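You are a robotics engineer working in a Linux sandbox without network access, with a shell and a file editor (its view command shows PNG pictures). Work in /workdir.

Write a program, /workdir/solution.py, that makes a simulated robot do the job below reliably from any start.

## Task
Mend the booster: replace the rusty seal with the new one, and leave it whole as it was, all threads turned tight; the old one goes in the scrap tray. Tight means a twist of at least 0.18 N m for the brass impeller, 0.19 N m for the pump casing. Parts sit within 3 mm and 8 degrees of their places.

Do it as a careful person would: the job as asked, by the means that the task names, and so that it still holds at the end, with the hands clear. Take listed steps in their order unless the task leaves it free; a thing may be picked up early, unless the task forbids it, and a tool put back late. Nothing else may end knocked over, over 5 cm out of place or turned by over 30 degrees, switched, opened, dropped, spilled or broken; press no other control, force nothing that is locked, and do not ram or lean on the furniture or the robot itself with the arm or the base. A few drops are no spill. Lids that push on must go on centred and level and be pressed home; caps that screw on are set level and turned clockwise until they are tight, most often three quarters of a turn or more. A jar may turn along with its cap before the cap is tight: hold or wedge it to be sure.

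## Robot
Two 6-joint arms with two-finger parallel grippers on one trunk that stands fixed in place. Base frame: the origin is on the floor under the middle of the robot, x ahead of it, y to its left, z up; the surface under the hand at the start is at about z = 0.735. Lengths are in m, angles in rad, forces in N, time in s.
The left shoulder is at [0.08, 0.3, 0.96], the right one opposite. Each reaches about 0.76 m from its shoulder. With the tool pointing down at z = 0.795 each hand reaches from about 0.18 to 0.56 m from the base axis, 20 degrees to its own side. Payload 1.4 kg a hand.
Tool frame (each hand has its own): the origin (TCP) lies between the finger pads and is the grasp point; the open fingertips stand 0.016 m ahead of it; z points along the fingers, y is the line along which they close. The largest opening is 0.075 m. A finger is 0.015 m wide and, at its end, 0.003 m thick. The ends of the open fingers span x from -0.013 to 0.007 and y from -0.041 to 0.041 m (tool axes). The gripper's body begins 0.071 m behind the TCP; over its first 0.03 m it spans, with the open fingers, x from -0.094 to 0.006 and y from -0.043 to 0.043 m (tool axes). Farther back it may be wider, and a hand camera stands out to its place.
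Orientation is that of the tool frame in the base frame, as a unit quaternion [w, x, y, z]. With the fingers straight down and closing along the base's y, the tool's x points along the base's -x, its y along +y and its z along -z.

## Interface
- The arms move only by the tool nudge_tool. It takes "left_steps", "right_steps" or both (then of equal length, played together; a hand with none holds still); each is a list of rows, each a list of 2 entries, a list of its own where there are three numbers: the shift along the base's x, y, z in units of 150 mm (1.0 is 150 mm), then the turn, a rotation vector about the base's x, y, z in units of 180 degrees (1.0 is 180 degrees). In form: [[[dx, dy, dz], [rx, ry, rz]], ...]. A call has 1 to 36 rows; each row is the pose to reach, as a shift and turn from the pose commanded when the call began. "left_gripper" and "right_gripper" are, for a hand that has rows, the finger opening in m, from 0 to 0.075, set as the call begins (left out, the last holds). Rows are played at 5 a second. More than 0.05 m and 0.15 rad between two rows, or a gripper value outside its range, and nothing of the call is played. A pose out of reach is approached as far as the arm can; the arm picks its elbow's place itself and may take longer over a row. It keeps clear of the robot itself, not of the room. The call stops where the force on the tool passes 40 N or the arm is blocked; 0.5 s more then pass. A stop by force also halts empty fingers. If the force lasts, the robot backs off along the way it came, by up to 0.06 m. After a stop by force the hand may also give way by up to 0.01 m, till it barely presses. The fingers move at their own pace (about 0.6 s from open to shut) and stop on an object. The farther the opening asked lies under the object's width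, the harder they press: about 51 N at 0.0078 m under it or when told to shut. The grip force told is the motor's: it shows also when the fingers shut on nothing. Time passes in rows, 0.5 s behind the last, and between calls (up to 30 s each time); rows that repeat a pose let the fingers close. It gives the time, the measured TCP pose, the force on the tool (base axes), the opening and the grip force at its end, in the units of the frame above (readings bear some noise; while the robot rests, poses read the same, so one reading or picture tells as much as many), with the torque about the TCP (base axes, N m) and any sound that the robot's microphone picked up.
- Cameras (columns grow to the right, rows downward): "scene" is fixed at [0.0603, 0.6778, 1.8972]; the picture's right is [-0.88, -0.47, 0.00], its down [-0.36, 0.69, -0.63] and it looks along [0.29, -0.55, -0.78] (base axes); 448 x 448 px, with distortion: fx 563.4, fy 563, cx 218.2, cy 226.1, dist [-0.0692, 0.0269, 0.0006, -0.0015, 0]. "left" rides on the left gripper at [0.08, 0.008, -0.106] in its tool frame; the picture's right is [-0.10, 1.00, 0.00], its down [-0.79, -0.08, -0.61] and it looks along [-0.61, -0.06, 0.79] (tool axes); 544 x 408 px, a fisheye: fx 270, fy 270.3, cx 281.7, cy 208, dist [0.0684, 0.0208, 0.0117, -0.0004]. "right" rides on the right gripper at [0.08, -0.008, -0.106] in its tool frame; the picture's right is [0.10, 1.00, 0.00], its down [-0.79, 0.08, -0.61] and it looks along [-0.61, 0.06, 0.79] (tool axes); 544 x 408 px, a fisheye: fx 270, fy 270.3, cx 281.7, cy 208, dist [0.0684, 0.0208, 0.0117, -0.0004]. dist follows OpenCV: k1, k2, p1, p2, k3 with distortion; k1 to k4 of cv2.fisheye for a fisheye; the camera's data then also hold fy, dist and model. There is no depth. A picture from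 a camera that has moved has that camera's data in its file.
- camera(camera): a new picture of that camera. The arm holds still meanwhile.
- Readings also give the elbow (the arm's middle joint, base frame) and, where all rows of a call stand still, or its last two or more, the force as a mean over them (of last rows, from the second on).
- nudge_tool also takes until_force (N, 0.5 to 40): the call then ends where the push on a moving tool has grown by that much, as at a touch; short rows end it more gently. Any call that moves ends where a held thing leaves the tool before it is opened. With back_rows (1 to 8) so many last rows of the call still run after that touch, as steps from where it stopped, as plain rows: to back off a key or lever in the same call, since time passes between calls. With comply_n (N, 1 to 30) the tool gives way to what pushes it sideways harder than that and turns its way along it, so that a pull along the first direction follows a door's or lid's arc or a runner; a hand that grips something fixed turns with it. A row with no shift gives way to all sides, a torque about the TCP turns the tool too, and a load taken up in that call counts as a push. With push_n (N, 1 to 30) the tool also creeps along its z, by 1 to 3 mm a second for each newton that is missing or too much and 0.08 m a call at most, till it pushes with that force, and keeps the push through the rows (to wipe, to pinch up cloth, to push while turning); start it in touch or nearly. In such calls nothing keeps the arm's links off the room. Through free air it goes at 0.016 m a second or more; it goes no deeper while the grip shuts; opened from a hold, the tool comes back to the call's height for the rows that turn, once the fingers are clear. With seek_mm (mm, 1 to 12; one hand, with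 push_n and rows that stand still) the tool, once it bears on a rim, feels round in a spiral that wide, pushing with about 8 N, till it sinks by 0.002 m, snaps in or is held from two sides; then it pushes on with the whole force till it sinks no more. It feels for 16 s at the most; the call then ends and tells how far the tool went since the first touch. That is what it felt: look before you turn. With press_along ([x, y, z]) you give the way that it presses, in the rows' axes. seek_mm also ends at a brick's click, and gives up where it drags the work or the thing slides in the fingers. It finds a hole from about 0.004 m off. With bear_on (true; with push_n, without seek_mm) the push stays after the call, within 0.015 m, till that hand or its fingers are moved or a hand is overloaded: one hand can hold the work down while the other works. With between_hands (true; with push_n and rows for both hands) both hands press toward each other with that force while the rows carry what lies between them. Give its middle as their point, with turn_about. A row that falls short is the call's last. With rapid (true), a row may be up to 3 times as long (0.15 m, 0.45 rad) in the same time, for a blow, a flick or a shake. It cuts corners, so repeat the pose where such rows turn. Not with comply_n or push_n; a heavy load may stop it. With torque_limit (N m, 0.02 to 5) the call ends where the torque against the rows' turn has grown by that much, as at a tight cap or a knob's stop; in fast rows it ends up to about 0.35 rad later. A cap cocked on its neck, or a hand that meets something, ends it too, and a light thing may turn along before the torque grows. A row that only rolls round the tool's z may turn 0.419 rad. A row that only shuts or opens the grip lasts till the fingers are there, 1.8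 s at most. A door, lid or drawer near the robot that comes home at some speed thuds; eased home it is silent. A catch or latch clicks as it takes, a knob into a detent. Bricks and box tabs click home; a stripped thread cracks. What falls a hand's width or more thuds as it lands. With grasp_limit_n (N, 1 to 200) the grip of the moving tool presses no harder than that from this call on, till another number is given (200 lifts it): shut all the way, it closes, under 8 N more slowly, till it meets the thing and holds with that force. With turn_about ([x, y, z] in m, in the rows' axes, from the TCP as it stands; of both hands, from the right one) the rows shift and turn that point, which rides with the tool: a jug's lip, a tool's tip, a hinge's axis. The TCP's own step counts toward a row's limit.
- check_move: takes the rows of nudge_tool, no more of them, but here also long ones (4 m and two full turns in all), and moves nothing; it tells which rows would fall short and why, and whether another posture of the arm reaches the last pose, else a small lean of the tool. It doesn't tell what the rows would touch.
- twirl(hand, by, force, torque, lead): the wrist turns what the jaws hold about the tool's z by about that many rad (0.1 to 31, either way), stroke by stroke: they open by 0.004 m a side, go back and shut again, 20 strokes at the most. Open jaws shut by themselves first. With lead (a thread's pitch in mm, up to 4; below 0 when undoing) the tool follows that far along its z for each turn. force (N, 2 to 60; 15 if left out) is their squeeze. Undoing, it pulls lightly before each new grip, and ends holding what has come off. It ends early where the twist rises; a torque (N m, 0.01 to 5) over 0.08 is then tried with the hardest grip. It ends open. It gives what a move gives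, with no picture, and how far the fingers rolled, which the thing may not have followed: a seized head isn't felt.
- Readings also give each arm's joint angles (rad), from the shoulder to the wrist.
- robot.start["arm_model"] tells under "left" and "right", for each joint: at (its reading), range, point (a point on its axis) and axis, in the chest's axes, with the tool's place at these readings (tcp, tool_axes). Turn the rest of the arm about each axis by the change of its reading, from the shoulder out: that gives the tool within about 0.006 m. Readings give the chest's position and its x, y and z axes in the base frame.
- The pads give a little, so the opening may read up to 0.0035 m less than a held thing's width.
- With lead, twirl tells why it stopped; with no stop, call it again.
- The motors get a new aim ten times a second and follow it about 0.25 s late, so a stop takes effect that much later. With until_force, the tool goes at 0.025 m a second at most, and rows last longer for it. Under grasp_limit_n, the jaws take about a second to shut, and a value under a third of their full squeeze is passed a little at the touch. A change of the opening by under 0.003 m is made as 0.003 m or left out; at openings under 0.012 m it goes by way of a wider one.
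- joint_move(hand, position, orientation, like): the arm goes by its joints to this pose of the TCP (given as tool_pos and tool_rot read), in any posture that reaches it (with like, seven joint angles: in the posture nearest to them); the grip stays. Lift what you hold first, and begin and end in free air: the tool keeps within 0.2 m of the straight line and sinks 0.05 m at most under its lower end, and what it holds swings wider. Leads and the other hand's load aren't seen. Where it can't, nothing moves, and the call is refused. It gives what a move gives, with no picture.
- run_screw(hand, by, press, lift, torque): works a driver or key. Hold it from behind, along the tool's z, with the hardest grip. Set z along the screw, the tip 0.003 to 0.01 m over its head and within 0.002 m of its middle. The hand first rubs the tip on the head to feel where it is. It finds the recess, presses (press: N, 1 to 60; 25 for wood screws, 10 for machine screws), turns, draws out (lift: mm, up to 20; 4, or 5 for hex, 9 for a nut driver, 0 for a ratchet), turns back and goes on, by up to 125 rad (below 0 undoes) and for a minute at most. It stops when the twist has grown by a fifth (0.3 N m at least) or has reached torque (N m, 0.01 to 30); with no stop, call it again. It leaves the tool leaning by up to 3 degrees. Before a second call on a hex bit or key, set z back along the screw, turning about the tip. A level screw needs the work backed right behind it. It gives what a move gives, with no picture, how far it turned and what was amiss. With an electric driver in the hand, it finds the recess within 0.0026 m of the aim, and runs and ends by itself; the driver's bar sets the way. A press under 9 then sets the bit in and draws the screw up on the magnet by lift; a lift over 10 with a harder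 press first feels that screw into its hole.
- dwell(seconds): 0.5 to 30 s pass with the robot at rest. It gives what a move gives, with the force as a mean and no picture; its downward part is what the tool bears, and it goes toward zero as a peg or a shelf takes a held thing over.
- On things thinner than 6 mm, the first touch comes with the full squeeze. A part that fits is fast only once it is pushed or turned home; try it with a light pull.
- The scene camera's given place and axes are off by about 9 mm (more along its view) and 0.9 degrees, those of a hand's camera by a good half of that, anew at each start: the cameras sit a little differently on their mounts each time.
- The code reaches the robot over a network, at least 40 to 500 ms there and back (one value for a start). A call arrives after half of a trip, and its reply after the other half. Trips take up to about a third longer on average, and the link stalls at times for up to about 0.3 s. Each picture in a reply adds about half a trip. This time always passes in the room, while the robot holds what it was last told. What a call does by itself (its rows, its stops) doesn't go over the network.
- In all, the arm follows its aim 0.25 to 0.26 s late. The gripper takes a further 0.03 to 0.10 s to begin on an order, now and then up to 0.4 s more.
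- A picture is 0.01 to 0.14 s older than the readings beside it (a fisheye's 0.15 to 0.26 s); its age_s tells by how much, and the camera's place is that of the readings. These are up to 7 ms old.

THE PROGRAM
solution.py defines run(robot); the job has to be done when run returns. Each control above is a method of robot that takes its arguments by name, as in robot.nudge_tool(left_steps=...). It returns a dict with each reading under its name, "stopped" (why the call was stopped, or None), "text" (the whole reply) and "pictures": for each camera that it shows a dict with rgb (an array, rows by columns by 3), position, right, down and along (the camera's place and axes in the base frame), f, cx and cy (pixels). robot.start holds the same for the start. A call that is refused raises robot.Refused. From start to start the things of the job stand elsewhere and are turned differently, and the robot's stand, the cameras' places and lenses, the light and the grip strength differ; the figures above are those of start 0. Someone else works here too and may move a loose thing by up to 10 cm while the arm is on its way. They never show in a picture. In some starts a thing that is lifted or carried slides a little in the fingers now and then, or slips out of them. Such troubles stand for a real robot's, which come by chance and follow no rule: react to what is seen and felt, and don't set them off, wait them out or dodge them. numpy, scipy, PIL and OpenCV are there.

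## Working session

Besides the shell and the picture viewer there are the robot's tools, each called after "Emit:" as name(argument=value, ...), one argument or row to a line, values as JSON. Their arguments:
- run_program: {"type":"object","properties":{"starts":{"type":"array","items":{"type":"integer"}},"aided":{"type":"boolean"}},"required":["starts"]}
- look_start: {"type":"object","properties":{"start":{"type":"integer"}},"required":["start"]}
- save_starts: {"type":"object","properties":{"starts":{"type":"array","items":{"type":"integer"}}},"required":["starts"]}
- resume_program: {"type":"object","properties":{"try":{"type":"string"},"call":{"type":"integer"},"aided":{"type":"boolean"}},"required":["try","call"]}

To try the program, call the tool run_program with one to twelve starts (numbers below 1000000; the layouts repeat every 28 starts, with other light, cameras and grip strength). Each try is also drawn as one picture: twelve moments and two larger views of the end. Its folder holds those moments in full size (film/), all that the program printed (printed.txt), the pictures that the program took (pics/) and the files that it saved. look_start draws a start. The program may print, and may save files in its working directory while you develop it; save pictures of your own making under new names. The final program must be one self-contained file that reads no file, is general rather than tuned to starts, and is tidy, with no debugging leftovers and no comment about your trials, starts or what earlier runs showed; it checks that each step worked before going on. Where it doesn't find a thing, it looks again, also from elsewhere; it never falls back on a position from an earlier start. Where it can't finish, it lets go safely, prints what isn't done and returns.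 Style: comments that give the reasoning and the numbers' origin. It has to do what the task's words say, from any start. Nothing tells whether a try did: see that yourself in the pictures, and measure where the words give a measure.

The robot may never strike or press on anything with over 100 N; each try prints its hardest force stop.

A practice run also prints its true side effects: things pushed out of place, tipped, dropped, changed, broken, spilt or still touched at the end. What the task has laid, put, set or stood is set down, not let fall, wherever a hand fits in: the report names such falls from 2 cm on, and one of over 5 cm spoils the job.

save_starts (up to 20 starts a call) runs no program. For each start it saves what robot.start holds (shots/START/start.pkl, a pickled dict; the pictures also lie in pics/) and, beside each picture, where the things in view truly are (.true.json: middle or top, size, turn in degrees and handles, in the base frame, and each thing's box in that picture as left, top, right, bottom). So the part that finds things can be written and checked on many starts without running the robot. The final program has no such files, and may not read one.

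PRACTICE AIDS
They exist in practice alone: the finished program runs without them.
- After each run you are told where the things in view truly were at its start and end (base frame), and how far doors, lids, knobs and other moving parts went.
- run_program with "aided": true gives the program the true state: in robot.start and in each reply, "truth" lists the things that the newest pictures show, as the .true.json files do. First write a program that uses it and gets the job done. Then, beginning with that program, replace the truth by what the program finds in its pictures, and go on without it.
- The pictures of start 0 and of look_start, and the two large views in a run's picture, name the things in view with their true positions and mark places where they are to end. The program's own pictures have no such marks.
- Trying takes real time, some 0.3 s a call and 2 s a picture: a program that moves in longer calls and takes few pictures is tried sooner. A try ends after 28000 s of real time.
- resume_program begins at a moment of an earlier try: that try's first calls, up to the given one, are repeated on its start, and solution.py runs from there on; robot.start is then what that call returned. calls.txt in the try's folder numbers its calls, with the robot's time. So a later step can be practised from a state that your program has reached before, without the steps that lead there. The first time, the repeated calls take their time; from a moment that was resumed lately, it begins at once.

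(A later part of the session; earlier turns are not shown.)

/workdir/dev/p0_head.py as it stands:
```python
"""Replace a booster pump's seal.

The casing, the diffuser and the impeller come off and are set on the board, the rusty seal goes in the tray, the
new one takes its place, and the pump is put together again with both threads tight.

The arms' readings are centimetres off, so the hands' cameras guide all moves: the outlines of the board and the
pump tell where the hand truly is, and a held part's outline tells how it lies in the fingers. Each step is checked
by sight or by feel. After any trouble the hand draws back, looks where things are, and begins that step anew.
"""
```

Emit:
run_program(
  starts=[196,197,198,199,200,201,202,203,204,205,206,207],
  aided=true,
)

```text
start 196: the program ran to its end; ended at 1200 s after 624 calls; force stops 0; side effects: none; picture: runs/039_start196/film.png
truly, at the start (base frame, m): new seal middle [0.398, 0.193, 0.757], turned 146.0 degrees; pump casing middle [0.432, 0.0, 0.876], turned -90.0 degrees; scrap tray top [0.502, -0.255, 0.751], turned -90.0 degrees; scrap tray middle [0.502, -0.255, 0.759], turned -90.0 degrees; booster pump body middle [0.439, 0.0, 0.808], turned -90.0 degrees; seal repair kit board middle [0.432, 0.0, 0.757], turned -90.0 degrees; seal repair leaflet middle [0.744, -0.038, 0.868], turned -91.0 degrees
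truly, at the end (base frame, m): new seal middle [0.433, 0.0, 0.849], turned 108.0 degrees; white diffuser middle [0.433, 0.0, 0.863], turned -89.0 degrees; brass impeller middle [0.432, 0.0, 0.866], turned -86.0 degrees; pump casing middle [0.432, 0.0, 0.876], turned -51.0 degrees; rusty seal middle [0.511, -0.252, 0.761], turned -123.0 degrees; scrap tray top [0.502, -0.255, 0.751], turned -90.0 degrees; scrap tray middle [0.502, -0.255, 0.759], turned -90.0 degrees; booster pump body middle [0.439, 0.0, 0.808], turned -90.0 degrees; seal repair kit board middle [0.432, 0.0, 0.757], turned -90.0 degrees
The seal is replaced and both threads are tight.
 624 1200.1 TRUTH casing [0.0 0.0 876.0] t0 y-51.0 | diffuser [1.0 0.0 863.0] t0 y-89.0 | impeller [0.0 0.0 866.0] t0 y-86.0 | rusty seal [79.0 -252.0 761.0] t0 y-123.0 | new seal [1.0 0.0 849.0] t0 y108.0
355 BLOCKED at 0.87 [2.3 0.5 869.2]
calls 624 pics 82 t 1200.1 cpu 17

start 197: the program ran to its end; ended at 1136 s after 600 calls; force stops 0; side effects: none; picture: runs/039_start197/film.png
truly, at the start (base frame, m): new seal middle [0.38, 0.07, 0.757], turned -12.0 degrees; pump casing middle [0.432, -0.05, 0.876], turned -90.0 degrees; scrap tray top [0.502, -0.305, 0.751], turned -90.0 degrees; scrap tray middle [0.502, -0.305, 0.759], turned -90.0 degrees; booster pump body middle [0.439, -0.05, 0.808], turned -90.0 degrees; seal repair kit board middle [0.432, -0.05, 0.757], turned -90.0 degrees; seal repair leaflet middle [0.784, -0.137, 0.868], turned -74.0 degrees
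truly, at the end (base frame, m): new seal middle [0.432, -0.05, 0.849], turned -22.0 degrees; white diffuser middle [0.432, -0.049, 0.863], turned -91.0 degrees; brass impeller middle [0.432, -0.05, 0.866], turned -78.0 degrees; pump casing middle [0.432, -0.05, 0.876], turned -57.0 degrees; rusty seal middle [0.51, -0.306, 0.761], turned -124.0 degrees; scrap tray top [0.502, -0.305, 0.751], turned -90.0 degrees; scrap tray middle [0.502, -0.305, 0.759], turned -90.0 degrees; booster pump body middle [0.439, -0.05, 0.808], turned -90.0 degrees; seal repair kit board middle [0.432, -0.05, 0.757], turned -90.0 degrees
The seal is replaced and both threads are tight.
 600 1136.2 TRUTH casing [0.0 0.0 876.0] t0 y-57.0 | diffuser [0.0 1.0 863.0] t0 y-91.0 | impeller [0.0 0.0 866.0] t0 y-78.0 | rusty seal [78.0 -256.0 761.0] t0 y-124.0 | new seal [0.0 0.0 849.0] t0 y-22.0

calls 600 pics 80 t 1136.2 cpu 17

start 198: the program ran to its end; ended at 1459 s after 710 calls; force stops 0; side effects: none; picture: runs/039_start198/film.png
truly, at the start (base frame, m): new seal middle [0.281, 0.214, 0.757], turned 151.0 degrees; pump casing middle [0.382, 0.05, 0.876], turned -90.0 degrees; scrap tray top [0.452, -0.205, 0.751], turned -90.0 degrees; scrap tray middle [0.452, -0.205, 0.759], turned -90.0 degrees; booster pump body middle [0.389, 0.05, 0.808], turned -90.0 degrees; seal repair kit board middle [0.382, 0.05, 0.757], turned -90.0 degrees; seal repair leaflet middle [0.743, 0.107, 0.868], turned -86.0 degrees
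truly, at the end (base frame, m): pump casing middle [0.382, 0.049, 0.876], turned -70.0 degrees; rusty seal middle [0.459, -0.198, 0.761], turned -123.0 degrees; scrap tray top [0.452, -0.205, 0.751], turned -90.0 degrees; scrap tray middle [0.452, -0.205, 0.759], turned -90.0 degrees; booster pump body middle [0.389, 0.049, 0.808], turned -90.0 degrees; seal repair kit board middle [0.382, 0.05, 0.757], turned -90.0 degrees
The seal is replaced and both threads are tight.
 710 1459.0 TRUTH casing [0.0 -1.0 876.0] t0 y-70.0 | diffuser [0.0 -1.0 863.0] t0 y-86.0 | impeller [0.0 0.0 866.0] t0 y-160.0 | rusty seal [77.0 -248.0 761.0] t0 y-123.0 | new seal [0.0 0.0 849.0] t0 y141.0
207 TROUBLE the impeller slips out of the fingers
215 FOUND impeller [29.6 58.7 761.3] lean [180.0] [0.0] err [-0.4 -0.3 -0.7] ttilt 180 tyaw 18.0 1.08 views 2
315 TROUBLE the new seal slips out of the fingers
359 BLOCKED at 0.858 [0.9 -0.3 856.3]
583 TROUBLE the casing doesn't stay as it is gripped
calls 710 pics 101 t 1459.0 cpu 47

start 199: the program ran to its end; ended at 1181 s after 579 calls; force stops 0; side effects: none; picture: runs/039_start199/film.png
truly, at the start (base frame, m): new seal middle [0.416, 0.284, 0.757], turned -114.0 degrees; pump casing middle [0.432, 0.05, 0.876], turned -90.0 degrees; scrap tray middle [0.502, -0.205, 0.759], turned -90.0 degrees; booster pump body middle [0.439, 0.05, 0.808], turned -90.0 degrees; seal repair kit board middle [0.432, 0.05, 0.757], turned -90.0 degrees
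truly, at the end (base frame, m): pump casing middle [0.432, 0.05, 0.876], turned -64.0 degrees; rusty seal middle [0.506, -0.2, 0.761], turned -122.0 degrees; scrap tray top [0.502, -0.205, 0.751], turned -90.0 degrees; scrap tray middle [0.502, -0.205, 0.759], turned -90.0 degrees; booster pump body middle [0.439, 0.05, 0.808], turned -90.0 degrees; seal repair kit board middle [0.432, 0.05, 0.757], turned -90.0 degrees
The seal is replaced and both threads are tight.
 579 1181.0 TRUTH casing [0.0 0.0 876.0] t0 y-64.0 | diffuser [0.0 0.0 863.0] t0 y-89.0 | impeller [0.0 0.0 866.0] t0 y-77.0 | rusty seal [74.0 -250.0 761.0] t0 y-122.0 | new seal [0.0 0.0 849.0] t0 y-148.0

calls 579 pics 80 t 1181.0 cpu 17

start 200: the program ran to its end; ended at 1545 s after 685 calls; force stops 0; side effects: none; picture: runs/039_start200/film.png
truly, at the start (base frame, m): new seal middle [0.303, 0.211, 0.757], turned -132.0 degrees; pump casing middle [0.432, 0.0, 0.876], turned -90.0 degrees; scrap tray top [0.502, -0.255, 0.751], turned -90.0 degrees; scrap tray middle [0.502, -0.255, 0.759], turned -90.0 degrees; booster pump body middle [0.439, 0.0, 0.808], turned -90.0 degrees; seal repair kit board middle [0.432, 0.0, 0.757], turned -90.0 degrees; seal repair leaflet middle [0.778, -0.093, 0.868], turned -74.0 degrees
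truly, at the end (base frame, m): new seal middle [0.432, 0.0, 0.849], turned -126.0 degrees; white diffuser middle [0.433, 0.0, 0.863], turned -93.0 degrees; brass impeller middle [0.432, 0.0, 0.866], turned -78.0 degrees; pump casing middle [0.432, 0.0, 0.876], turned -51.0 degrees; rusty seal middle [0.506, -0.255, 0.761], turned -129.0 degrees; scrap tray top [0.502, -0.255, 0.751], turned -90.0 degrees; scrap tray middle [0.502, -0.255, 0.759], turned -90.0 degrees; booster pump body middle [0.439, 0.0, 0.808], turned -90.0 degrees
The seal is replaced and both threads are tight.
 685 1544.6 TRUTH casing [0.0 0.0 876.0] t0 y-51.0 | diffuser [1.0 0.0 863.0] t0 y-93.0 | impeller [0.0 0.0 866.0] t0 y-78.0 | rusty seal [74.0 -255.0 761.0] t0 y-129.0 | new seal [0.0 0.0 849.0] t0 y-126.0
235 TROUBLE the rusty seal hasn't come off
389 BLOCKED at 0.87 [1.3 2.7 870.1]
565 TROUBLE the casing slips out of the fingers
calls 685 pics 96 t 1544.6 cpu 27

start 201: the program ran to its end; ended at 1170 s after 606 calls; force stops 0; side effects: none; picture: runs/039_start201/film.png
truly, at the start (base frame, m): new seal middle [0.334, 0.097, 0.757], turned 59.0 degrees; pump casing middle [0.432, -0.1, 0.876], turned -90.0 degrees; scrap tray top [0.502, -0.355, 0.751], turned -90.0 degrees; scrap tray middle [0.502, -0.355, 0.759], turned -90.0 degrees; booster pump body middle [0.439, -0.1, 0.808], turned -90.0 degrees; seal repair kit board middle [0.432, -0.1, 0.757], turned -90.0 degrees
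truly, at the end (base frame, m): new seal middle [0.432, -0.1, 0.849], turned 58.0 degrees; white diffuser middle [0.433, -0.1, 0.863], turned -89.0 degrees; brass impeller middle [0.432, -0.1, 0.866], turned -81.0 degrees; pump casing middle [0.432, -0.1, 0.876], turned -63.0 degrees; rusty seal middle [0.511, -0.359, 0.761], turned -122.0 degrees; scrap tray top [0.502, -0.355, 0.751], turned -90.0 degrees; scrap tray middle [0.502, -0.355, 0.759], turned -90.0 degrees; booster pump body middle [0.439, -0.1, 0.808], turned -90.0 degrees; seal repair kit board middle [0.432, -0.1, 0.757], turned -90.0 degrees
The seal is replaced and both threads are tight.
 606 1169.8 TRUTH casing [0.0 0.0 876.0] t0 y-63.0 | diffuser [1.0 0.0 863.0] t0 y-89.0 | impeller [0.0 0.0 866.0] t0 y-81.0 | rusty seal [79.0 -259.0 761.0] t0 y-122.0 | new seal [0.0 0.0 849.0] t0 y58.0

calls 606 pics 84 t 1169.8 cpu 20

start 202: the program ran to its end; ended at 1172 s after 595 calls; force stops 0; side effects: none; picture: runs/039_start202/film.png
truly, at the start (base frame, m): new seal middle [0.276, 0.113, 0.757], turned -8.0 degrees; white diffuser middle [0.382, -0.05, 0.863], turned -90.0 degrees; pump casing middle [0.382, -0.05, 0.876], turned -90.0 degrees; scrap tray top [0.452, -0.305, 0.751], turned -90.0 degrees; scrap tray middle [0.452, -0.305, 0.759], turned -90.0 degrees; booster pump body middle [0.389, -0.05, 0.808], turned -90.0 degrees; seal repair kit board middle [0.382, -0.05, 0.757], turned -90.0 degrees; seal repair leaflet middle [0.698, 0.02, 0.868], turned -81.0 degrees
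truly, at the end (base frame, m): new seal middle [0.382, -0.05, 0.849], turned -17.0 degrees; white diffuser middle [0.382, -0.05, 0.863], turned -79.0 degrees; brass impeller middle [0.382, -0.05, 0.866], turned -101.0 degrees; pump casing middle [0.382, -0.05, 0.876], turned -52.0 degrees; rusty seal middle [0.453, -0.305, 0.761], turned -129.0 degrees; scrap tray top [0.452, -0.305, 0.751], turned -90.0 degrees; scrap tray middle [0.452, -0.305, 0.759], turned -90.0 degrees; booster pump body middle [0.389, -0.05, 0.808], turned -90.0 degrees; seal repair kit board middle [0.382, -0.05, 0.757], turned -90.0 degrees
The seal is replaced and both threads are tight.
 595 1172.0 TRUTH casing [0.0 0.0 876.0] t0 y-52.0 | diffuser [0.0 0.0 863.0] t0 y-79.0 | impeller [0.0 0.0 866.0] t0 y-101.0 | rusty seal [71.0 -255.0 761.0] t0 y-129.0 | new seal [0.0 0.0 849.0] t0 y-17.0

calls 595 pics 84 t 1172.0 cpu 20

start 203: the program ran to its end; ended at 1299 s after 627 calls; force stops 0; side effects: none; picture: runs/039_start203/film.png
truly, at the start (base frame, m): new seal middle [0.463, 0.154, 0.757], turned -101.0 degrees; pump casing middle [0.432, 0.0, 0.876], turned -90.0 degrees; scrap tray top [0.502, -0.255, 0.751], turned -90.0 degrees; scrap tray middle [0.502, -0.255, 0.759], turned -90.0 degrees; booster pump body middle [0.439, 0.0, 0.808], turned -90.0 degrees; seal repair kit board middle [0.432, 0.0, 0.757], turned -90.0 degrees
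truly, at the end (base frame, m): new seal middle [0.432, 0.0, 0.849], turned -117.0 degrees; white diffuser middle [0.432, -0.001, 0.863], turned -82.0 degrees; brass impeller middle [0.432, 0.0, 0.866], turned -69.0 degrees; pump casing middle [0.432, 0.0, 0.876], turned -50.0 degrees; rusty seal middle [0.505, -0.252, 0.761], turned -126.0 degrees; scrap tray top [0.502, -0.255, 0.751], turned -90.0 degrees; scrap tray middle [0.502, -0.255, 0.759], turned -90.0 degrees; booster pump body middle [0.439, 0.0, 0.808], turned -90.0 degrees; seal repair kit board middle [0.432, 0.0, 0.757], turned -90.0 degrees
The seal is replaced and both threads are tight.
 627 1299.3 TRUTH casing [0.0 0.0 876.0] t0 y-50.0 | diffuser [0.0 -1.0 863.0] t0 y-82.0 | impeller [0.0 0.0 866.0] t0 y-69.0 | rusty seal [73.0 -252.0 761.0] t0 y-126.0 | new seal [0.0 0.0 849.0] t0 y-117.0
108 TROUBLE the diffuser slips out of the fingers
117 FOUND diffuser ON PUMP 1.31 views 2
calls 627 pics 85 t 1299.3 cpu 27

start 204: the program ran to its end; ended at 1233 s after 640 calls; force stops 0; side effects: none; picture: runs/039_start204/film.png
truly, at the start (base frame, m): new seal middle [0.27, 0.033, 0.757], turned -125.0 degrees; pump casing middle [0.332, -0.1, 0.876], turned -90.0 degrees; scrap tray top [0.402, -0.355, 0.751], turned -90.0 degrees; scrap tray middle [0.402, -0.355, 0.759], turned -90.0 degrees; booster pump body middle [0.339, -0.1, 0.808], turned -90.0 degrees; seal repair kit board middle [0.332, -0.1, 0.757], turned -90.0 degrees; seal repair leaflet middle [0.677, -0.123, 0.868], turned -80.0 degrees
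truly, at the end (base frame, m): new seal middle [0.332, -0.1, 0.849], turned -130.0 degrees; white diffuser middle [0.332, -0.1, 0.863], turned -101.0 degrees; brass impeller middle [0.332, -0.1, 0.866], turned -1.0 degrees; pump casing middle [0.332, -0.1, 0.876], turned -56.0 degrees; rusty seal middle [0.407, -0.358, 0.761], turned -133.0 degrees; scrap tray top [0.402, -0.355, 0.751], turned -90.0 degrees; scrap tray middle [0.402, -0.355, 0.759], turned -90.0 degrees; booster pump body middle [0.339, -0.1, 0.808], turned -90.0 degrees; seal repair kit board middle [0.332, -0.1, 0.757], turned -90.0 degrees
The seal is replaced and both threads are tight.
 640 1233.0 TRUTH casing [0.0 0.0 876.0] t0 y-56.0 | diffuser [0.0 0.0 863.0] t0 y-101.0 | impeller [0.0 0.0 866.0] t0 y-1.0 | rusty seal [75.0 -258.0 761.0] t0 y-133.0 | new seal [0.0 0.0 849.0] t0 y-130.0
510 BLOCKED at 0.847 [1.8 1.1 847.1]
calls 640 pics 93 t 1233.0 cpu 27

start 205: the program ran to its end; ended at 1303 s after 594 calls; force stops 0; side effects: none; picture: runs/039_start205/film.png
truly, at the start (base frame, m): new seal middle [0.339, 0.241, 0.757], turned -37.0 degrees; pump casing middle [0.482, 0.05, 0.876], turned -90.0 degrees; scrap tray top [0.552, -0.205, 0.751], turned -90.0 degrees; scrap tray middle [0.552, -0.205, 0.759], turned -90.0 degrees; booster pump body middle [0.489, 0.05, 0.808], turned -90.0 degrees; seal repair kit board middle [0.482, 0.05, 0.757], turned -90.0 degrees; seal repair leaflet middle [0.787, 0.171, 0.868], turned -91.0 degrees
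truly, at the end (base frame, m): pump casing middle [0.482, 0.05, 0.876], turned -61.0 degrees; rusty seal middle [0.556, -0.204, 0.761], turned -122.0 degrees; scrap tray top [0.552, -0.205, 0.751], turned -90.0 degrees; scrap tray middle [0.552, -0.205, 0.759], turned -90.0 degrees; booster pump body middle [0.489, 0.05, 0.808], turned -90.0 degrees; seal repair kit board middle [0.482, 0.05, 0.757], turned -90.0 degrees
The seal is replaced and both threads are tight.
 594 1302.5 TRUTH casing [0.0 0.0 876.0] t0 y-61.0 | diffuser [0.0 0.0 863.0] t0 y-90.0 | impeller [0.0 0.0 866.0] t0 y-74.0 | rusty seal [74.0 -254.0 761.0] t0 y-122.0 | new seal [0.0 0.0 849.0] t0 y-58.0

calls 594 pics 80 t 1302.5 cpu 18

start 206: the program ran to its end; ended at 1214 s after 627 calls; force stops 0; side effects: none; picture: runs/039_start206/film.png
truly, at the start (base frame, m): new seal middle [0.299, 0.125, 0.757], turned 78.0 degrees; brass impeller middle [0.432, -0.1, 0.866], turned -90.0 degrees; pump casing middle [0.432, -0.1, 0.876], turned -90.0 degrees; scrap tray top [0.502, -0.355, 0.751], turned -90.0 degrees; scrap tray middle [0.502, -0.355, 0.759], turned -90.0 degrees; booster pump body middle [0.439, -0.1, 0.808], turned -90.0 degrees; seal repair kit board middle [0.432, -0.1, 0.757], turned -90.0 degrees; seal repair leaflet middle [0.791, -0.187, 0.868], turned -88.0 degrees
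truly, at the end (base frame, m): new seal middle [0.432, -0.1, 0.849], turned 76.0 degrees; white diffuser middle [0.433, -0.099, 0.863], turned -90.0 degrees; brass impeller middle [0.432, -0.1, 0.866], turned -88.0 degrees; pump casing middle [0.432, -0.1, 0.876], turned -62.0 degrees; rusty seal middle [0.512, -0.361, 0.761], turned -125.0 degrees; scrap tray top [0.502, -0.355, 0.751], turned -90.0 degrees; scrap tray middle [0.502, -0.355, 0.759], turned -90.0 degrees; booster pump body middle [0.439, -0.1, 0.808], turned -90.0 degrees; seal repair kit board middle [0.432, -0.1, 0.757], turned -90.0 degrees
The seal is replaced and both threads are tight.
 627 1213.5 TRUTH casing [0.0 0.0 876.0] t0 y-62.0 | diffuser [1.0 1.0 863.0] t0 y-90.0 | impeller [0.0 0.0 866.0] t0 y-88.0 | rusty seal [80.0 -261.0 761.0] t0 y-125.0 | new seal [0.0 0.0 849.0] t0 y76.0
75 TROUBLE the casing slips out of the fingers
84 FOUND casing [-1.5 0.6 885.4] lean [7.8] [-63.8] err [-4.5 5.6 6.4] ttilt 6 tyaw -47.0 1.02 views 2
calls 627 pics 86 t 1213.5 cpu 27

start 207: the program ran to its end; ended at 1127 s after 602 calls; force stops 0; side effects: none; picture: runs/039_start207/film.png
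truly, at the start (base frame, m): new seal middle [0.293, 0.047, 0.757], turned -14.0 degrees; pump casing middle [0.432, -0.05, 0.876], turned -90.0 degrees; scrap tray top [0.502, -0.305, 0.751], turned -90.0 degrees; scrap tray middle [0.502, -0.305, 0.759], turned -90.0 degrees; booster pump body middle [0.439, -0.05, 0.808], turned -90.0 degrees; seal repair kit board middle [0.432, -0.05, 0.757], turned -90.0 degrees
truly, at the end (base frame, m): new seal middle [0.432, -0.05, 0.849], turned -12.0 degrees; white diffuser middle [0.433, -0.05, 0.863], turned -89.0 degrees; brass impeller middle [0.432, -0.05, 0.866], turned -78.0 degrees; pump casing middle [0.432, -0.05, 0.876], turned -56.0 degrees; rusty seal middle [0.512, -0.308, 0.761], turned -125.0 degrees; scrap tray top [0.502, -0.305, 0.751], turned -90.0 degrees; scrap tray middle [0.502, -0.305, 0.759], turned -90.0 degrees; booster pump body middle [0.439, -0.05, 0.808], turned -90.0 degrees; seal repair kit board middle [0.432, -0.05, 0.757], turned -90.0 degrees
The seal is replaced and both threads are tight.
 602 1127.2 TRUTH casing [0.0 0.0 876.0] t0 y-56.0 | diffuser [1.0 0.0 863.0] t0 y-89.0 | impeller [0.0 0.0 866.0] t0 y-78.0 | rusty seal [80.0 -258.0 761.0] t0 y-125.0 | new seal [0.0 0.0 849.0] t0 y-12.0
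455 BLOCKED at 0.871 [2.6 2.0 872.2]
calls 602 pics 82 t 1127.2 cpu 17
```

```bash
cd /workdir; cat dev/final.sh; dev/final.sh; wc -l solution.py; grep -n "DEV\|dbg" solution.py | head
```

```text
#!/bin/bash
# the single file without the practice hooks
cd /workdir; python3 - <<'PY'
import re,glob
s=open('dev/p0_head.py').read()+'\n\n'.join(open(f).read() for f in sorted(glob.glob('dev/p[1-5]_*.py')))
s=re.sub(r'    def \w+\([^\n]*# DEV\n[^\n]*# DEV\n\n','',s)
s=''.join(l for l in s.splitlines(True) if '# DEV' not in l)
open('solution.py','w').write(s)
compile(s,'solution.py','exec')
print(len(s.splitlines()),'lines; long:',[(i+1,len(l)) for i,l in enumerate(s.splitlines()) if len(l)>120])
PY
1975 lines; long: []
1975 solution.py
```

```bash
cd /workdir; sed -n 1,420p solution.py
```

```text
"""Replace a booster pump's seal.

The casing, the diffuser and the impeller come off and are set on the board, the rusty seal goes in the tray, the
new one takes its place, and the pump is put together again with both threads tight.

The arms' readings are centimetres off, so the hands' cameras guide all moves: the outlines of the board and the
pump tell where the hand truly is, and a held part's outline tells how it lies in the fingers. Each step is checked
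by sight or by feel. After any trouble the hand draws back, looks where things are, and begins that step anew.
"""

from contextlib import suppress
from functools import cache, partial
from itertools import chain, product

import numpy as np
import cv2
from scipy.spatial.transform import Rotation

# ---------------------------------------------------------------- geometry

UP = np.array([0.0, 0.0, 1.0])


def rot(vector):
    return cv2.Rodrigues(np.asarray(vector, float))[0]


def rotvec(matrix):
    return Rotation.from_matrix(matrix).as_rotvec()


def pose(position=(0, 0, 0), rotation=np.eye(3)):
    frame = np.eye(4)
    frame[:3, :3], frame[:3, 3] = rotation, position
    return frame


def inv(frame):
    return pose(-frame[:3, :3].T @ frame[:3, 3], frame[:3, :3].T)


def apply(frame, points):
    return np.asarray(points, float) @ frame[:3, :3].T + frame[:3, 3]


def about(pivot, turn, shift=(0, 0, 0)):
    """The rigid motion that turns about a pivot and then shifts."""
    matrix = rot(turn)
    return pose(np.asarray(pivot) - matrix @ pivot + shift, matrix)


def flat_pose(x, y, yaw=0.0, z=0.0):
    return pose([x, y, z], rot(UP * yaw))


def yaw_of(frame):
    """The heading of a frame whose y axis is level: that axis points a quarter turn to the left of it."""
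    return np.arctan2(-frame[0, 1], frame[1, 1])


def lean(frame):
    """The angle between a frame's z axis and the upright."""
    return np.arccos(np.clip(frame[2, 2], -1, 1))


def slant(frame):
    """The angle between a frame's z axis and the plumb line, whichever way up it is."""
    return min(lean(frame), np.pi - lean(frame))


def unit(vectors):
    vectors = np.asarray(vectors, float)
    return vectors / np.maximum(np.linalg.norm(vectors, axis=-1, keepdims=True), 1e-12)


def wrap(angle, period=2 * np.pi):
    return (angle + period / 2) % period - period / 2


def heading(angle):
    return np.stack([np.cos(angle), np.sin(angle), np.zeros_like(angle)], -1)


# ---------------------------------------------------------------- pictures

BRIGHT, WARM, COLOUR = range(3)
BOARD, PLATE, SCREWS, FLANGE, OUTLINE, HOLE, DETAIL = range(7)
GAMMA = 2.2


def contrast(change, channel, sign):
    """How far a change of colour goes the expected way: in brightness, in warmth, or any way at all."""
    red, green, blue = np.moveaxis(change, -1, 0)
    return np.where(channel == COLOUR, np.sqrt((change**2).mean(-1)),
                    sign * np.where(channel == BRIGHT, (red + green + blue) / 3, red - 0.5 * (green + blue)))


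class Picture:
    """A picture with its lens, and the channels in which edges are sought."""

    def __init__(self, data):
        self.data = data
        # A lens blurs light, not grey levels: edges lie true only where the gamma is undone.
        self.light = cv2.GaussianBlur((np.asarray(data["rgb"], np.float32) / 255)**GAMMA, (0, 0), 0.6)
        self.rgb = 255 * self.light**(1 / GAMMA)
        self.height, self.width = self.rgb.shape[:2]
        self.focal = np.array([data["f"], data.get("fy", data["f"])])
        self.centre = np.array([data["cx"], data["cy"]])
        self.given = pose(data["position"], Rotation.from_matrix(
            np.column_stack([data["right"], data["down"], data["along"]])).as_matrix())
        self.hidden = np.zeros((self.height, self.width), np.uint8)
        # Brightness, warmth and redness as logarithms, so that exposure and colour cast only add a constant.
        red, green, blue = np.moveaxis(np.log(self.rgb + 10), -1, 0)
        self.tones = np.stack([(red + green + blue) / 3, red - blue, red - green], -1)

    def project(self, points):
        """Pixels of points given in the camera's frame."""
        k = self.data["dist"]
        x, y, z = np.moveaxis(points, -1, 0)
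        off = np.maximum(np.hypot(x, y), 1e-9)
        angle = np.arctan2(off, z)
        if self.data["model"] == "fisheye":
            a = np.minimum(angle, 1.6)
            radius = a * (1 + k[0] * a**2 + k[1] * a**4 + k[2] * a**6 + k[3] * a**8)
        else:
            a = np.tan(np.minimum(angle, 0.9))
            radius = a * (1 + k[0] * a**2 + k[1] * a**4)
        return np.stack([x, y], -1) * (radius / off)[..., None] * self.focal + self.centre

    def rays(self, pixels):
        """Unit rays in the camera's frame through pixels of a fisheye."""
        plane = (np.asarray(pixels, float) - self.centre) / self.focal
        radius = np.maximum(np.linalg.norm(plane, axis=-1), 1e-9)
        a, k = np.linspace(0, 1.5, 600), self.data["dist"]
        angle = np.interp(radius, a * (1 + k[0] * a**2 + k[1] * a**4 + k[2] * a**6 + k[3] * a**8), a)
        return np.concatenate([plane * (np.sin(angle) / radius)[..., None], np.cos(angle)[..., None]], -1)

    def sample(self, pixels, image=None):
        image = self.rgb if image is None else image
        flat = np.asarray(pixels, np.float32).reshape(-1, 2)
        rows = -(-len(flat) // 1000) or 1
        grid = np.zeros((rows * 1000, 2), np.float32)
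        grid[:len(flat)] = flat
        values = cv2.remap(image, grid.reshape(rows, 1000, 2), None, cv2.INTER_LINEAR,
                           borderMode=cv2.BORDER_REPLICATE)
        return values.reshape(rows * 1000, -1)[:len(flat)].reshape(np.shape(pixels)[:-1] + image.shape[2:])

    def shows(self, pixels, margin=3):
        inside = ((pixels >= margin) & (pixels < np.array([self.width, self.height]) - 1 - margin)).all(-1)
        return inside & (self.sample(pixels, self.hidden) == 0)

    def hide(self, points, margin):
        """Mask the convex outline of points given in the camera's frame."""
        hull = cv2.convexHull(np.round(self.project(points)).astype(np.int32).reshape(-1, 2))
        cv2.fillConvexPoly(self.hidden, hull, 255)
        cv2.polylines(self.hidden, [hull], True, 255, 2 * margin + 1)

    def wood_tone(self):
        """The board's tone, in a picture from above: it makes up the warmest quarter."""
        tones = self.tones[self.hidden == 0]
        return np.median(tones[tones[:, 1] > np.percentile(tones[:, 1], 75)], 0)

    def edge_offsets(self, pixels, normals, channel, sign, reach):
        """How far along each normal the best edge lies, and how strong it is."""
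        steps = np.arange(-reach - 2, reach + 2.01, 0.5)
        across = normals[:, ::-1] * [1, -1]
        line = pixels[:, None] + steps[:, None] * normals[:, None]
        light = sum(self.sample(line + k * across[:, None], self.light) for k in (-1, 0, 1)) / 3
        each = np.arange(len(pixels))

        def slopes(colour):
            slope = ((colour[:, 4:] - colour[:, :-4]) + 2 * (colour[:, 3:-1] - colour[:, 1:-3])) / 4
            return contrast(slope, channel[:, None], sign[:, None])

        strength, linear = slopes(255 * light**(1 / GAMMA)), slopes(light)
        steps = steps[2:-2]
        peak = (strength[:, 1:-1] >= strength[:, :-2]) & (strength[:, 1:-1] > strength[:, 2:])
        merit = np.where(peak, strength[:, 1:-1], 0) * np.exp(-0.5 * (steps[1:-1] / (0.9 * reach))**2)
        best = merit.argmax(1) + 1
        found = np.where(merit.max(1) > 0, strength[each, best], 0)
        near = np.clip(best[:, None] + np.arange(-2, 3), 1, len(steps) - 2)
        best = near[each, linear[each[:, None], near].argmax(1)]
        a, b, c = (linear[each, best + k] for k in (-1, 0, 1))
        fine = np.clip(0.5 * (a - c) / np.minimum(a - 2 * b + c, -1e-9), -0.5, 0.5)
        return steps[best] + 0.5 * fine, found


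class Edges:
    """Points on a body's edges: place, tangent, a direction that leads across the edge, and what is
    expected that way (a channel, and +1 if it rises, -1 if it falls)."""

    def __init__(self):
        self.parts = []

    def add(self, points, tangents, across, channel, sign=1, group=0, weight=1.0):
        shape = np.shape(points)
        self.parts.append([np.asarray(points, float), np.broadcast_to(tangents, shape), np.broadcast_to(across, shape)]
                          + [np.broadcast_to(value, shape[:1]) for value in (channel, sign, group, weight)])

    def line(self, start, end, count, *what, **more):
        share = (np.arange(count)[:, None] + 0.5) / count
        start, end = np.asarray(start, float), np.asarray(end, float)
        self.add(start + share * (end - start), unit(end - start), *what, **more)

    def arrays(self):
        return [np.concatenate(column) for column in zip(*self.parts)]


def edge_pixels(picture, place, edges):
    """The visible edge points with their pixels and the edges' normals in the picture.

    `place(points, group)` takes points to the camera's frame.
    """
    points, tangents, across, channel, sign, group, weight = edges.arrays()
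    pixels, ahead, beside = (picture.project(place(points + 2e-4 * way, group)) for way in (0, tangents, across))
    normals = unit(ahead - pixels)[:, ::-1] * [1, -1]
    normals *= np.sign(((beside - pixels) * normals).sum(1))[:, None]
    seen = picture.shows(pixels)
    return [column[seen] for column in (points, pixels, normals, channel, sign, group, weight)]


class Fit:
    """Pulls a body's edges onto the edges of a picture.

    `frame` is the first guess of the body's pose in the camera's frame, and `model(eye)` gives its edges as seen
    from a place in its own frame. `spread` tells how far the guess may be off: three shifts and three turns about
    `pivot`, in the body's axes; three more entries let the BOARD's edges slide and turn under the rest.
    `reaches` says how many pixels are searched in each round.
    """

    def __init__(self, picture, frame, model, spread, reaches, pivot=(0, 0, 0), start=()):
        self.guess, self.pivot, spread = frame, np.asarray(pivot, float), np.asarray(spread, float)
        count = len(spread)
        x = np.r_[start, np.zeros(count - len(start))]
        self.good, self.group, self.doubt = np.zeros(0), np.zeros(0), spread
        for reach in reaches:
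            edges = model(inv(self.body(x))[:3, 3])
            points, pixels, normals, channel, sign, group, weight = edge_pixels(picture, partial(self.place, x), edges)
            if len(points) < 8:
                break
            offsets, strength = picture.edge_offsets(pixels, normals, channel, sign, reach)
            # The pictures' grain gives slopes of up to 2 grey levels a pixel.
            trust = np.clip((strength - 1.5) / 4, 0, 1)
            nudged = np.stack([self.place(y, points, group) for y in x + 1e-5 * np.eye(count)])
            slopes = (((picture.project(nudged) - pixels) * normals).sum(-1) / 1e-5).T * spread
            step = np.zeros(count)
            for scale in np.geomspace(reach, max(0.25 * reach, 0.45), 5):
                left = offsets - slopes @ step
                weights = weight * trust / (1 + (left / scale)**2)**2 / max(0.25 * reach, 0.6)**2
                information = slopes.T @ (slopes * weights[:, None]) + np.eye(count)
                step = np.linalg.solve(information, slopes.T @ (weights * offsets) - x / spread)
            x = x + step * spread
            self.good, self.group = trust * np.exp(-0.5 * ((offsets - slopes @ step) / 0.8)**2), group
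            self.doubt = np.sqrt(np.diag(np.linalg.inv(information))) * spread
        self.x, self.frame = x, self.body(x)
        self.merit = self.good.sum() - 0.5 * ((x / spread)**2).sum()

    def body(self, x):
        return self.guess @ about(self.pivot, x[3:6], x[:3])

    def place(self, x, points, group):
        if len(x) > 6:
            points = np.where((group == BOARD)[:, None], apply(flat_pose(*x[6:]), points), points)
        return apply(self.body(x), points)

    def count(self, *groups):
        """How many points of these groups of edges, or of all, are in view."""
        return np.isin(self.group, groups or self.group).sum()

    def share(self, *groups):
        """The share of them that lies on an edge of the picture."""
        return self.good[np.isin(self.group, groups or self.group)].sum() / max(self.count(*groups), 1)


# ---------------------------------------------------------------- the hand as its camera sees it

MAX_OPEN = 0.075
# Outline of a finger in the tool's frame, its pad at y = 0: the pad's far edge, then the finger's back.
PAD_EDGE = np.array([[0.0049, 0, 0.0166], [-0.0081, 0, 0.0153], [-0.0463, 0, -0.0420]])
BACK_EDGE = np.array([[0.0070, 0.0022, 0.0159], [0.0088, 0.0061, -0.0144], [0.0106, 0.0173, -0.0461]])


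def nominal_mount(side):
    """The camera's pose in the tool's frame; side is +1 for the left hand, -1 for the right."""
    along = unit([-0.6093, -0.0597 * side, 0.7907])
    right = np.array([-0.0975 * side, 0.9952, 0])
    right = unit(right - along * (right @ along))
    return pose([0.0795, 0.0078 * side, -0.106], np.column_stack([right, np.cross(along, right), along]))


def finger_outline(finger, width):
    return [(edge + [0, width / 2, 0]) * [1, finger, 1] for edge in (PAD_EDGE, BACK_EDGE)]


def gripper_edges(side):
    """The open gripper's outline, which is dark against all that lies behind it."""
    edges = Edges()
    for finger in (-1, 1):
        pad, back = finger_outline(finger, MAX_OPEN)
        edges.line(pad[0], pad[1], 4, [0, -finger, 0.3], BRIGHT)
        edges.line(pad[1], 0.1 * pad[1] + 0.9 * pad[2], 22, [0, -finger, 0], BRIGHT)
        edges.line(back[0], back[1], 14, [0, finger, 0], BRIGHT)
        edges.line(back[1], back[2], 16, [0, finger, 0], BRIGHT)
        edges.line((2 * pad[0] + back[0]) / 3, (pad[0] + 2 * back[0]) / 3, 2, UP, BRIGHT)
    edges.line([0.005, 0.008 * side, -0.0621], [0.005, 0.022 * side, -0.0621], 8, UP, BRIGHT)
    edges.line([0.005, -0.016 * side, -0.0722], [0.005, -0.002 * side, -0.0722], 8, UP, BRIGHT)
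    return edges


def fit_mount(picture, side):
    """Fit the open fingers' outline, which tells the camera's true pose on the tool."""
    mount = nominal_mount(side)
    edges = gripper_edges(side)
    fits = [Fit(picture, inv(mount), lambda eye: edges, [0.0035] * 3 + [0.005] * 3, [14, 8, 5, 3, 2, 2],
                mount[:3, 3], [dx, dy, dz, 0, 0, 0])
            for dx, dz in ((0.004, 0.004), (-0.004, -0.004), (0.004, -0.004), (-0.004, 0.004))
            for dy in (-0.005, 0, 0.005)]
    return max(fits, key=lambda fit: fit.merit)


def hide_gripper(picture, mount, width):
    to_camera = inv(mount)
    for finger in (-1, 1):
        pad, back = finger_outline(finger, width)
        root = np.array([[0.011, width / 2 + 0.02, -0.06], [0.011, width / 2, -0.06],
                         [-0.06, width / 2, -0.065]]) * [1, finger, 1]
        picture.hide(apply(to_camera, np.vstack([pad[:2], back[:2], (pad[1] + pad[2]) / 2])), 2)
        picture.hide(apply(to_camera, np.vstack([pad[1:], back[1:], root])), 2)
    body = [[0.008, y, z] for y in np.linspace(-0.06, 0.06, 7) for z in (-0.059, -0.15)]
    picture.hide(apply(to_camera, body), 2)


# ---------------------------------------------------------------- shapes
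# All sizes are measured in pictures of the things. The world's frame is the board's: its origin is on the floor
# under the board's middle. The pump's frame has its origin on the floor under the shaft. A loose part's frame has
# its origin in the middle of its underside and z along its axis.

TABLE_Z, BOARD_Z = 0.735, 0.747
BOARD_HALF = np.array([0.165, 0.44])
PLATE_HALF, PLATE_Z = np.array([0.0599, 0.0648]), 0.7543
MOTOR_Z, COLLAR_Z, SHAFT_Z = 0.79, 0.847, 0.870
# Pieces of a circle about a round thing's axis: all of it; the arc on the wall that faces the eye; its two ends;
# the arc that is outline, on a wall's low or high corner; all of it, if it is in view on the top or the underside.
ALL, NEAR, SIDES, LOW, HIGH, TOP, UNDER = range(7)
GRAZING = 0.15


def clear_of(points, eye, cylinders):
    """Which points the eye sees past upright cylinders (x, y, radius, bottom, top)."""
    seen = np.ones(len(points), bool)
    way = eye - points
    flat = np.maximum((way[:, :2]**2).sum(1), 1e-12)
    rise = np.where(np.abs(way[:, 2]) < 1e-9, 1e-9, way[:, 2])
    for x, y, radius, bottom, top in cylinders:
        ends = np.sort(np.stack([(bottom - points[:, 2]) / rise, (top - points[:, 2]) / rise]), 0)
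        first, last = np.maximum(ends[0], 0), np.minimum(ends[1], 1)
        offset = points[:, :2] - [x, y]
        nearest = np.clip(-(offset * way[:, :2]).sum(1) / flat, first, np.maximum(first, last))
        seen &= (first >= last) | (np.linalg.norm(offset + nearest[:, None] * way[:, :2], axis=1) > radius)
    return seen


def rectangle_sides(half, frame=np.eye(4)):
    corners = apply(frame, np.array([[1, -1, 0], [1, 1, 0], [-1, 1, 0], [-1, -1, 0]]) * [half[0], half[1], 0])
    return [(corners[k], corners[(k + 1) % 4], frame[:3, :3] @ heading(k * np.pi / 2)) for k in range(4)]


def tangent_angle(eye, radius):
    return np.arccos(min(radius / max(np.linalg.norm(eye[:2]), 1e-6), 1))


def add_rim(edges, eye, radius, z, arc, channel, sign, group, hidden_by=(), weight=1.0):
    """A circle about the axis, or an arc of it; `sign` holds outward, and on a wall downward."""
    half, rise = tangent_angle(eye, radius), unit(eye - z * UP)[2]
    if (arc == TOP and rise < GRAZING) or (arc == UNDER and rise > -GRAZING):
        return
    near, far = (-half, half), (half, 2 * np.pi - half)
    first, last = {NEAR: near, LOW: near if rise > 0 else far, HIGH: far if rise > 0 else near}.get(arc, (0, 2 * np.pi))
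    count = max(int((last - first) * np.sqrt(radius) * 70), 1)
    out = heading(np.arctan2(eye[1], eye[0]) + first + (last - first) * (np.arange(count) + 0.5) / count)
    points = radius * out + z * UP
    seen = clear_of(points, eye, [(0, 0, *cylinder) for cylinder in hidden_by])
    across = out * (arc != NEAR) + UP * {NEAR: -1, LOW: -1, HIGH: 1}.get(arc, 0)
    edges.add(points[seen], np.cross(UP, out[seen]), across[seen], channel, sign, group, weight)


def add_sides(edges, eye, radius, bottom, top, channel, sign, group=OUTLINE):
    """The two lines where a cylinder's wall turns away from the eye."""
    for turn in (-1, 1):
        out = heading(np.arctan2(eye[1], eye[0]) + turn * tangent_angle(eye, radius))
        count = int((top - bottom) * np.linalg.norm(unit(eye - top * UP)[:2]) / 0.0016) + 1
        edges.line(radius * out + bottom * UP, radius * out + top * UP, count, out, channel, sign, group)


def bench_edges(eye, board, stack):
    """Edges of the pump's body and of the board, whose pose is given in the pump's frame, if it is given.

    `stack` lists what sits on the pump as cylinders (radius, bottom, top).
    """
    edges = Edges()
    for start, end, out in [] if board is None else rectangle_sides(BOARD_HALF, board):
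        level = UP * (TABLE_Z if (eye - start) @ out > 0 else BOARD_Z)
        edges.line(start + level, end + level, int(np.linalg.norm(end - start) / 0.008), out, WARM, -1, BOARD, 0.5)
    for start, end, out in rectangle_sides(PLATE_HALF):
        level = UP * (BOARD_Z if (eye - start) @ out > 0 else PLATE_Z)
        edges.line(start + level, end + level, 40, out, BRIGHT, 1, PLATE)
    ring = heading(np.arange(10) * np.pi / 5)
    for centre in np.array([[1, 1, 1], [1, -1, 1], [-1, 1, 1], [-1, -1, 1]]) * [0.0493, 0.0543, 0.7577]:
        far = ring[ring @ unit((eye - centre) * [1, 1, 0]) < 0.4]
        edges.add(centre + 0.0032 * far, np.cross(UP, far), far, BRIGHT, -1, SCREWS)
    columns = edges.arrays()
    seen = clear_of(columns[0], eye, [(0, 0, 0.045, 0.753, 0.847), (0.06, 0, 0.016, 0.82, 0.845)]
                    + [(0, 0, radius + 0.003, bottom, top) for radius, bottom, top in stack])
    edges.parts = [[column[seen] for column in columns]]
    add_sides(edges, eye, 0.042, 0.826, 0.837, BRIGHT, 1, FLANGE)
    add_rim(edges, eye, 0.042, 0.8265, NEAR, WARM, -1, FLANGE)
    # The bright ring round the seal's seat, as far as the collar and the parts leave it in view.
    if all(radius < 0.03 for radius, _, _ in stack) and eye[2] - 0.841 > 0.5 * np.linalg.norm(eye[:2]):
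        add_rim(edges, eye, 0.01645, 0.8419, ALL, BRIGHT, -1, DETAIL, [(0.007, 0.84, 0.871), *stack])
    return edges
```

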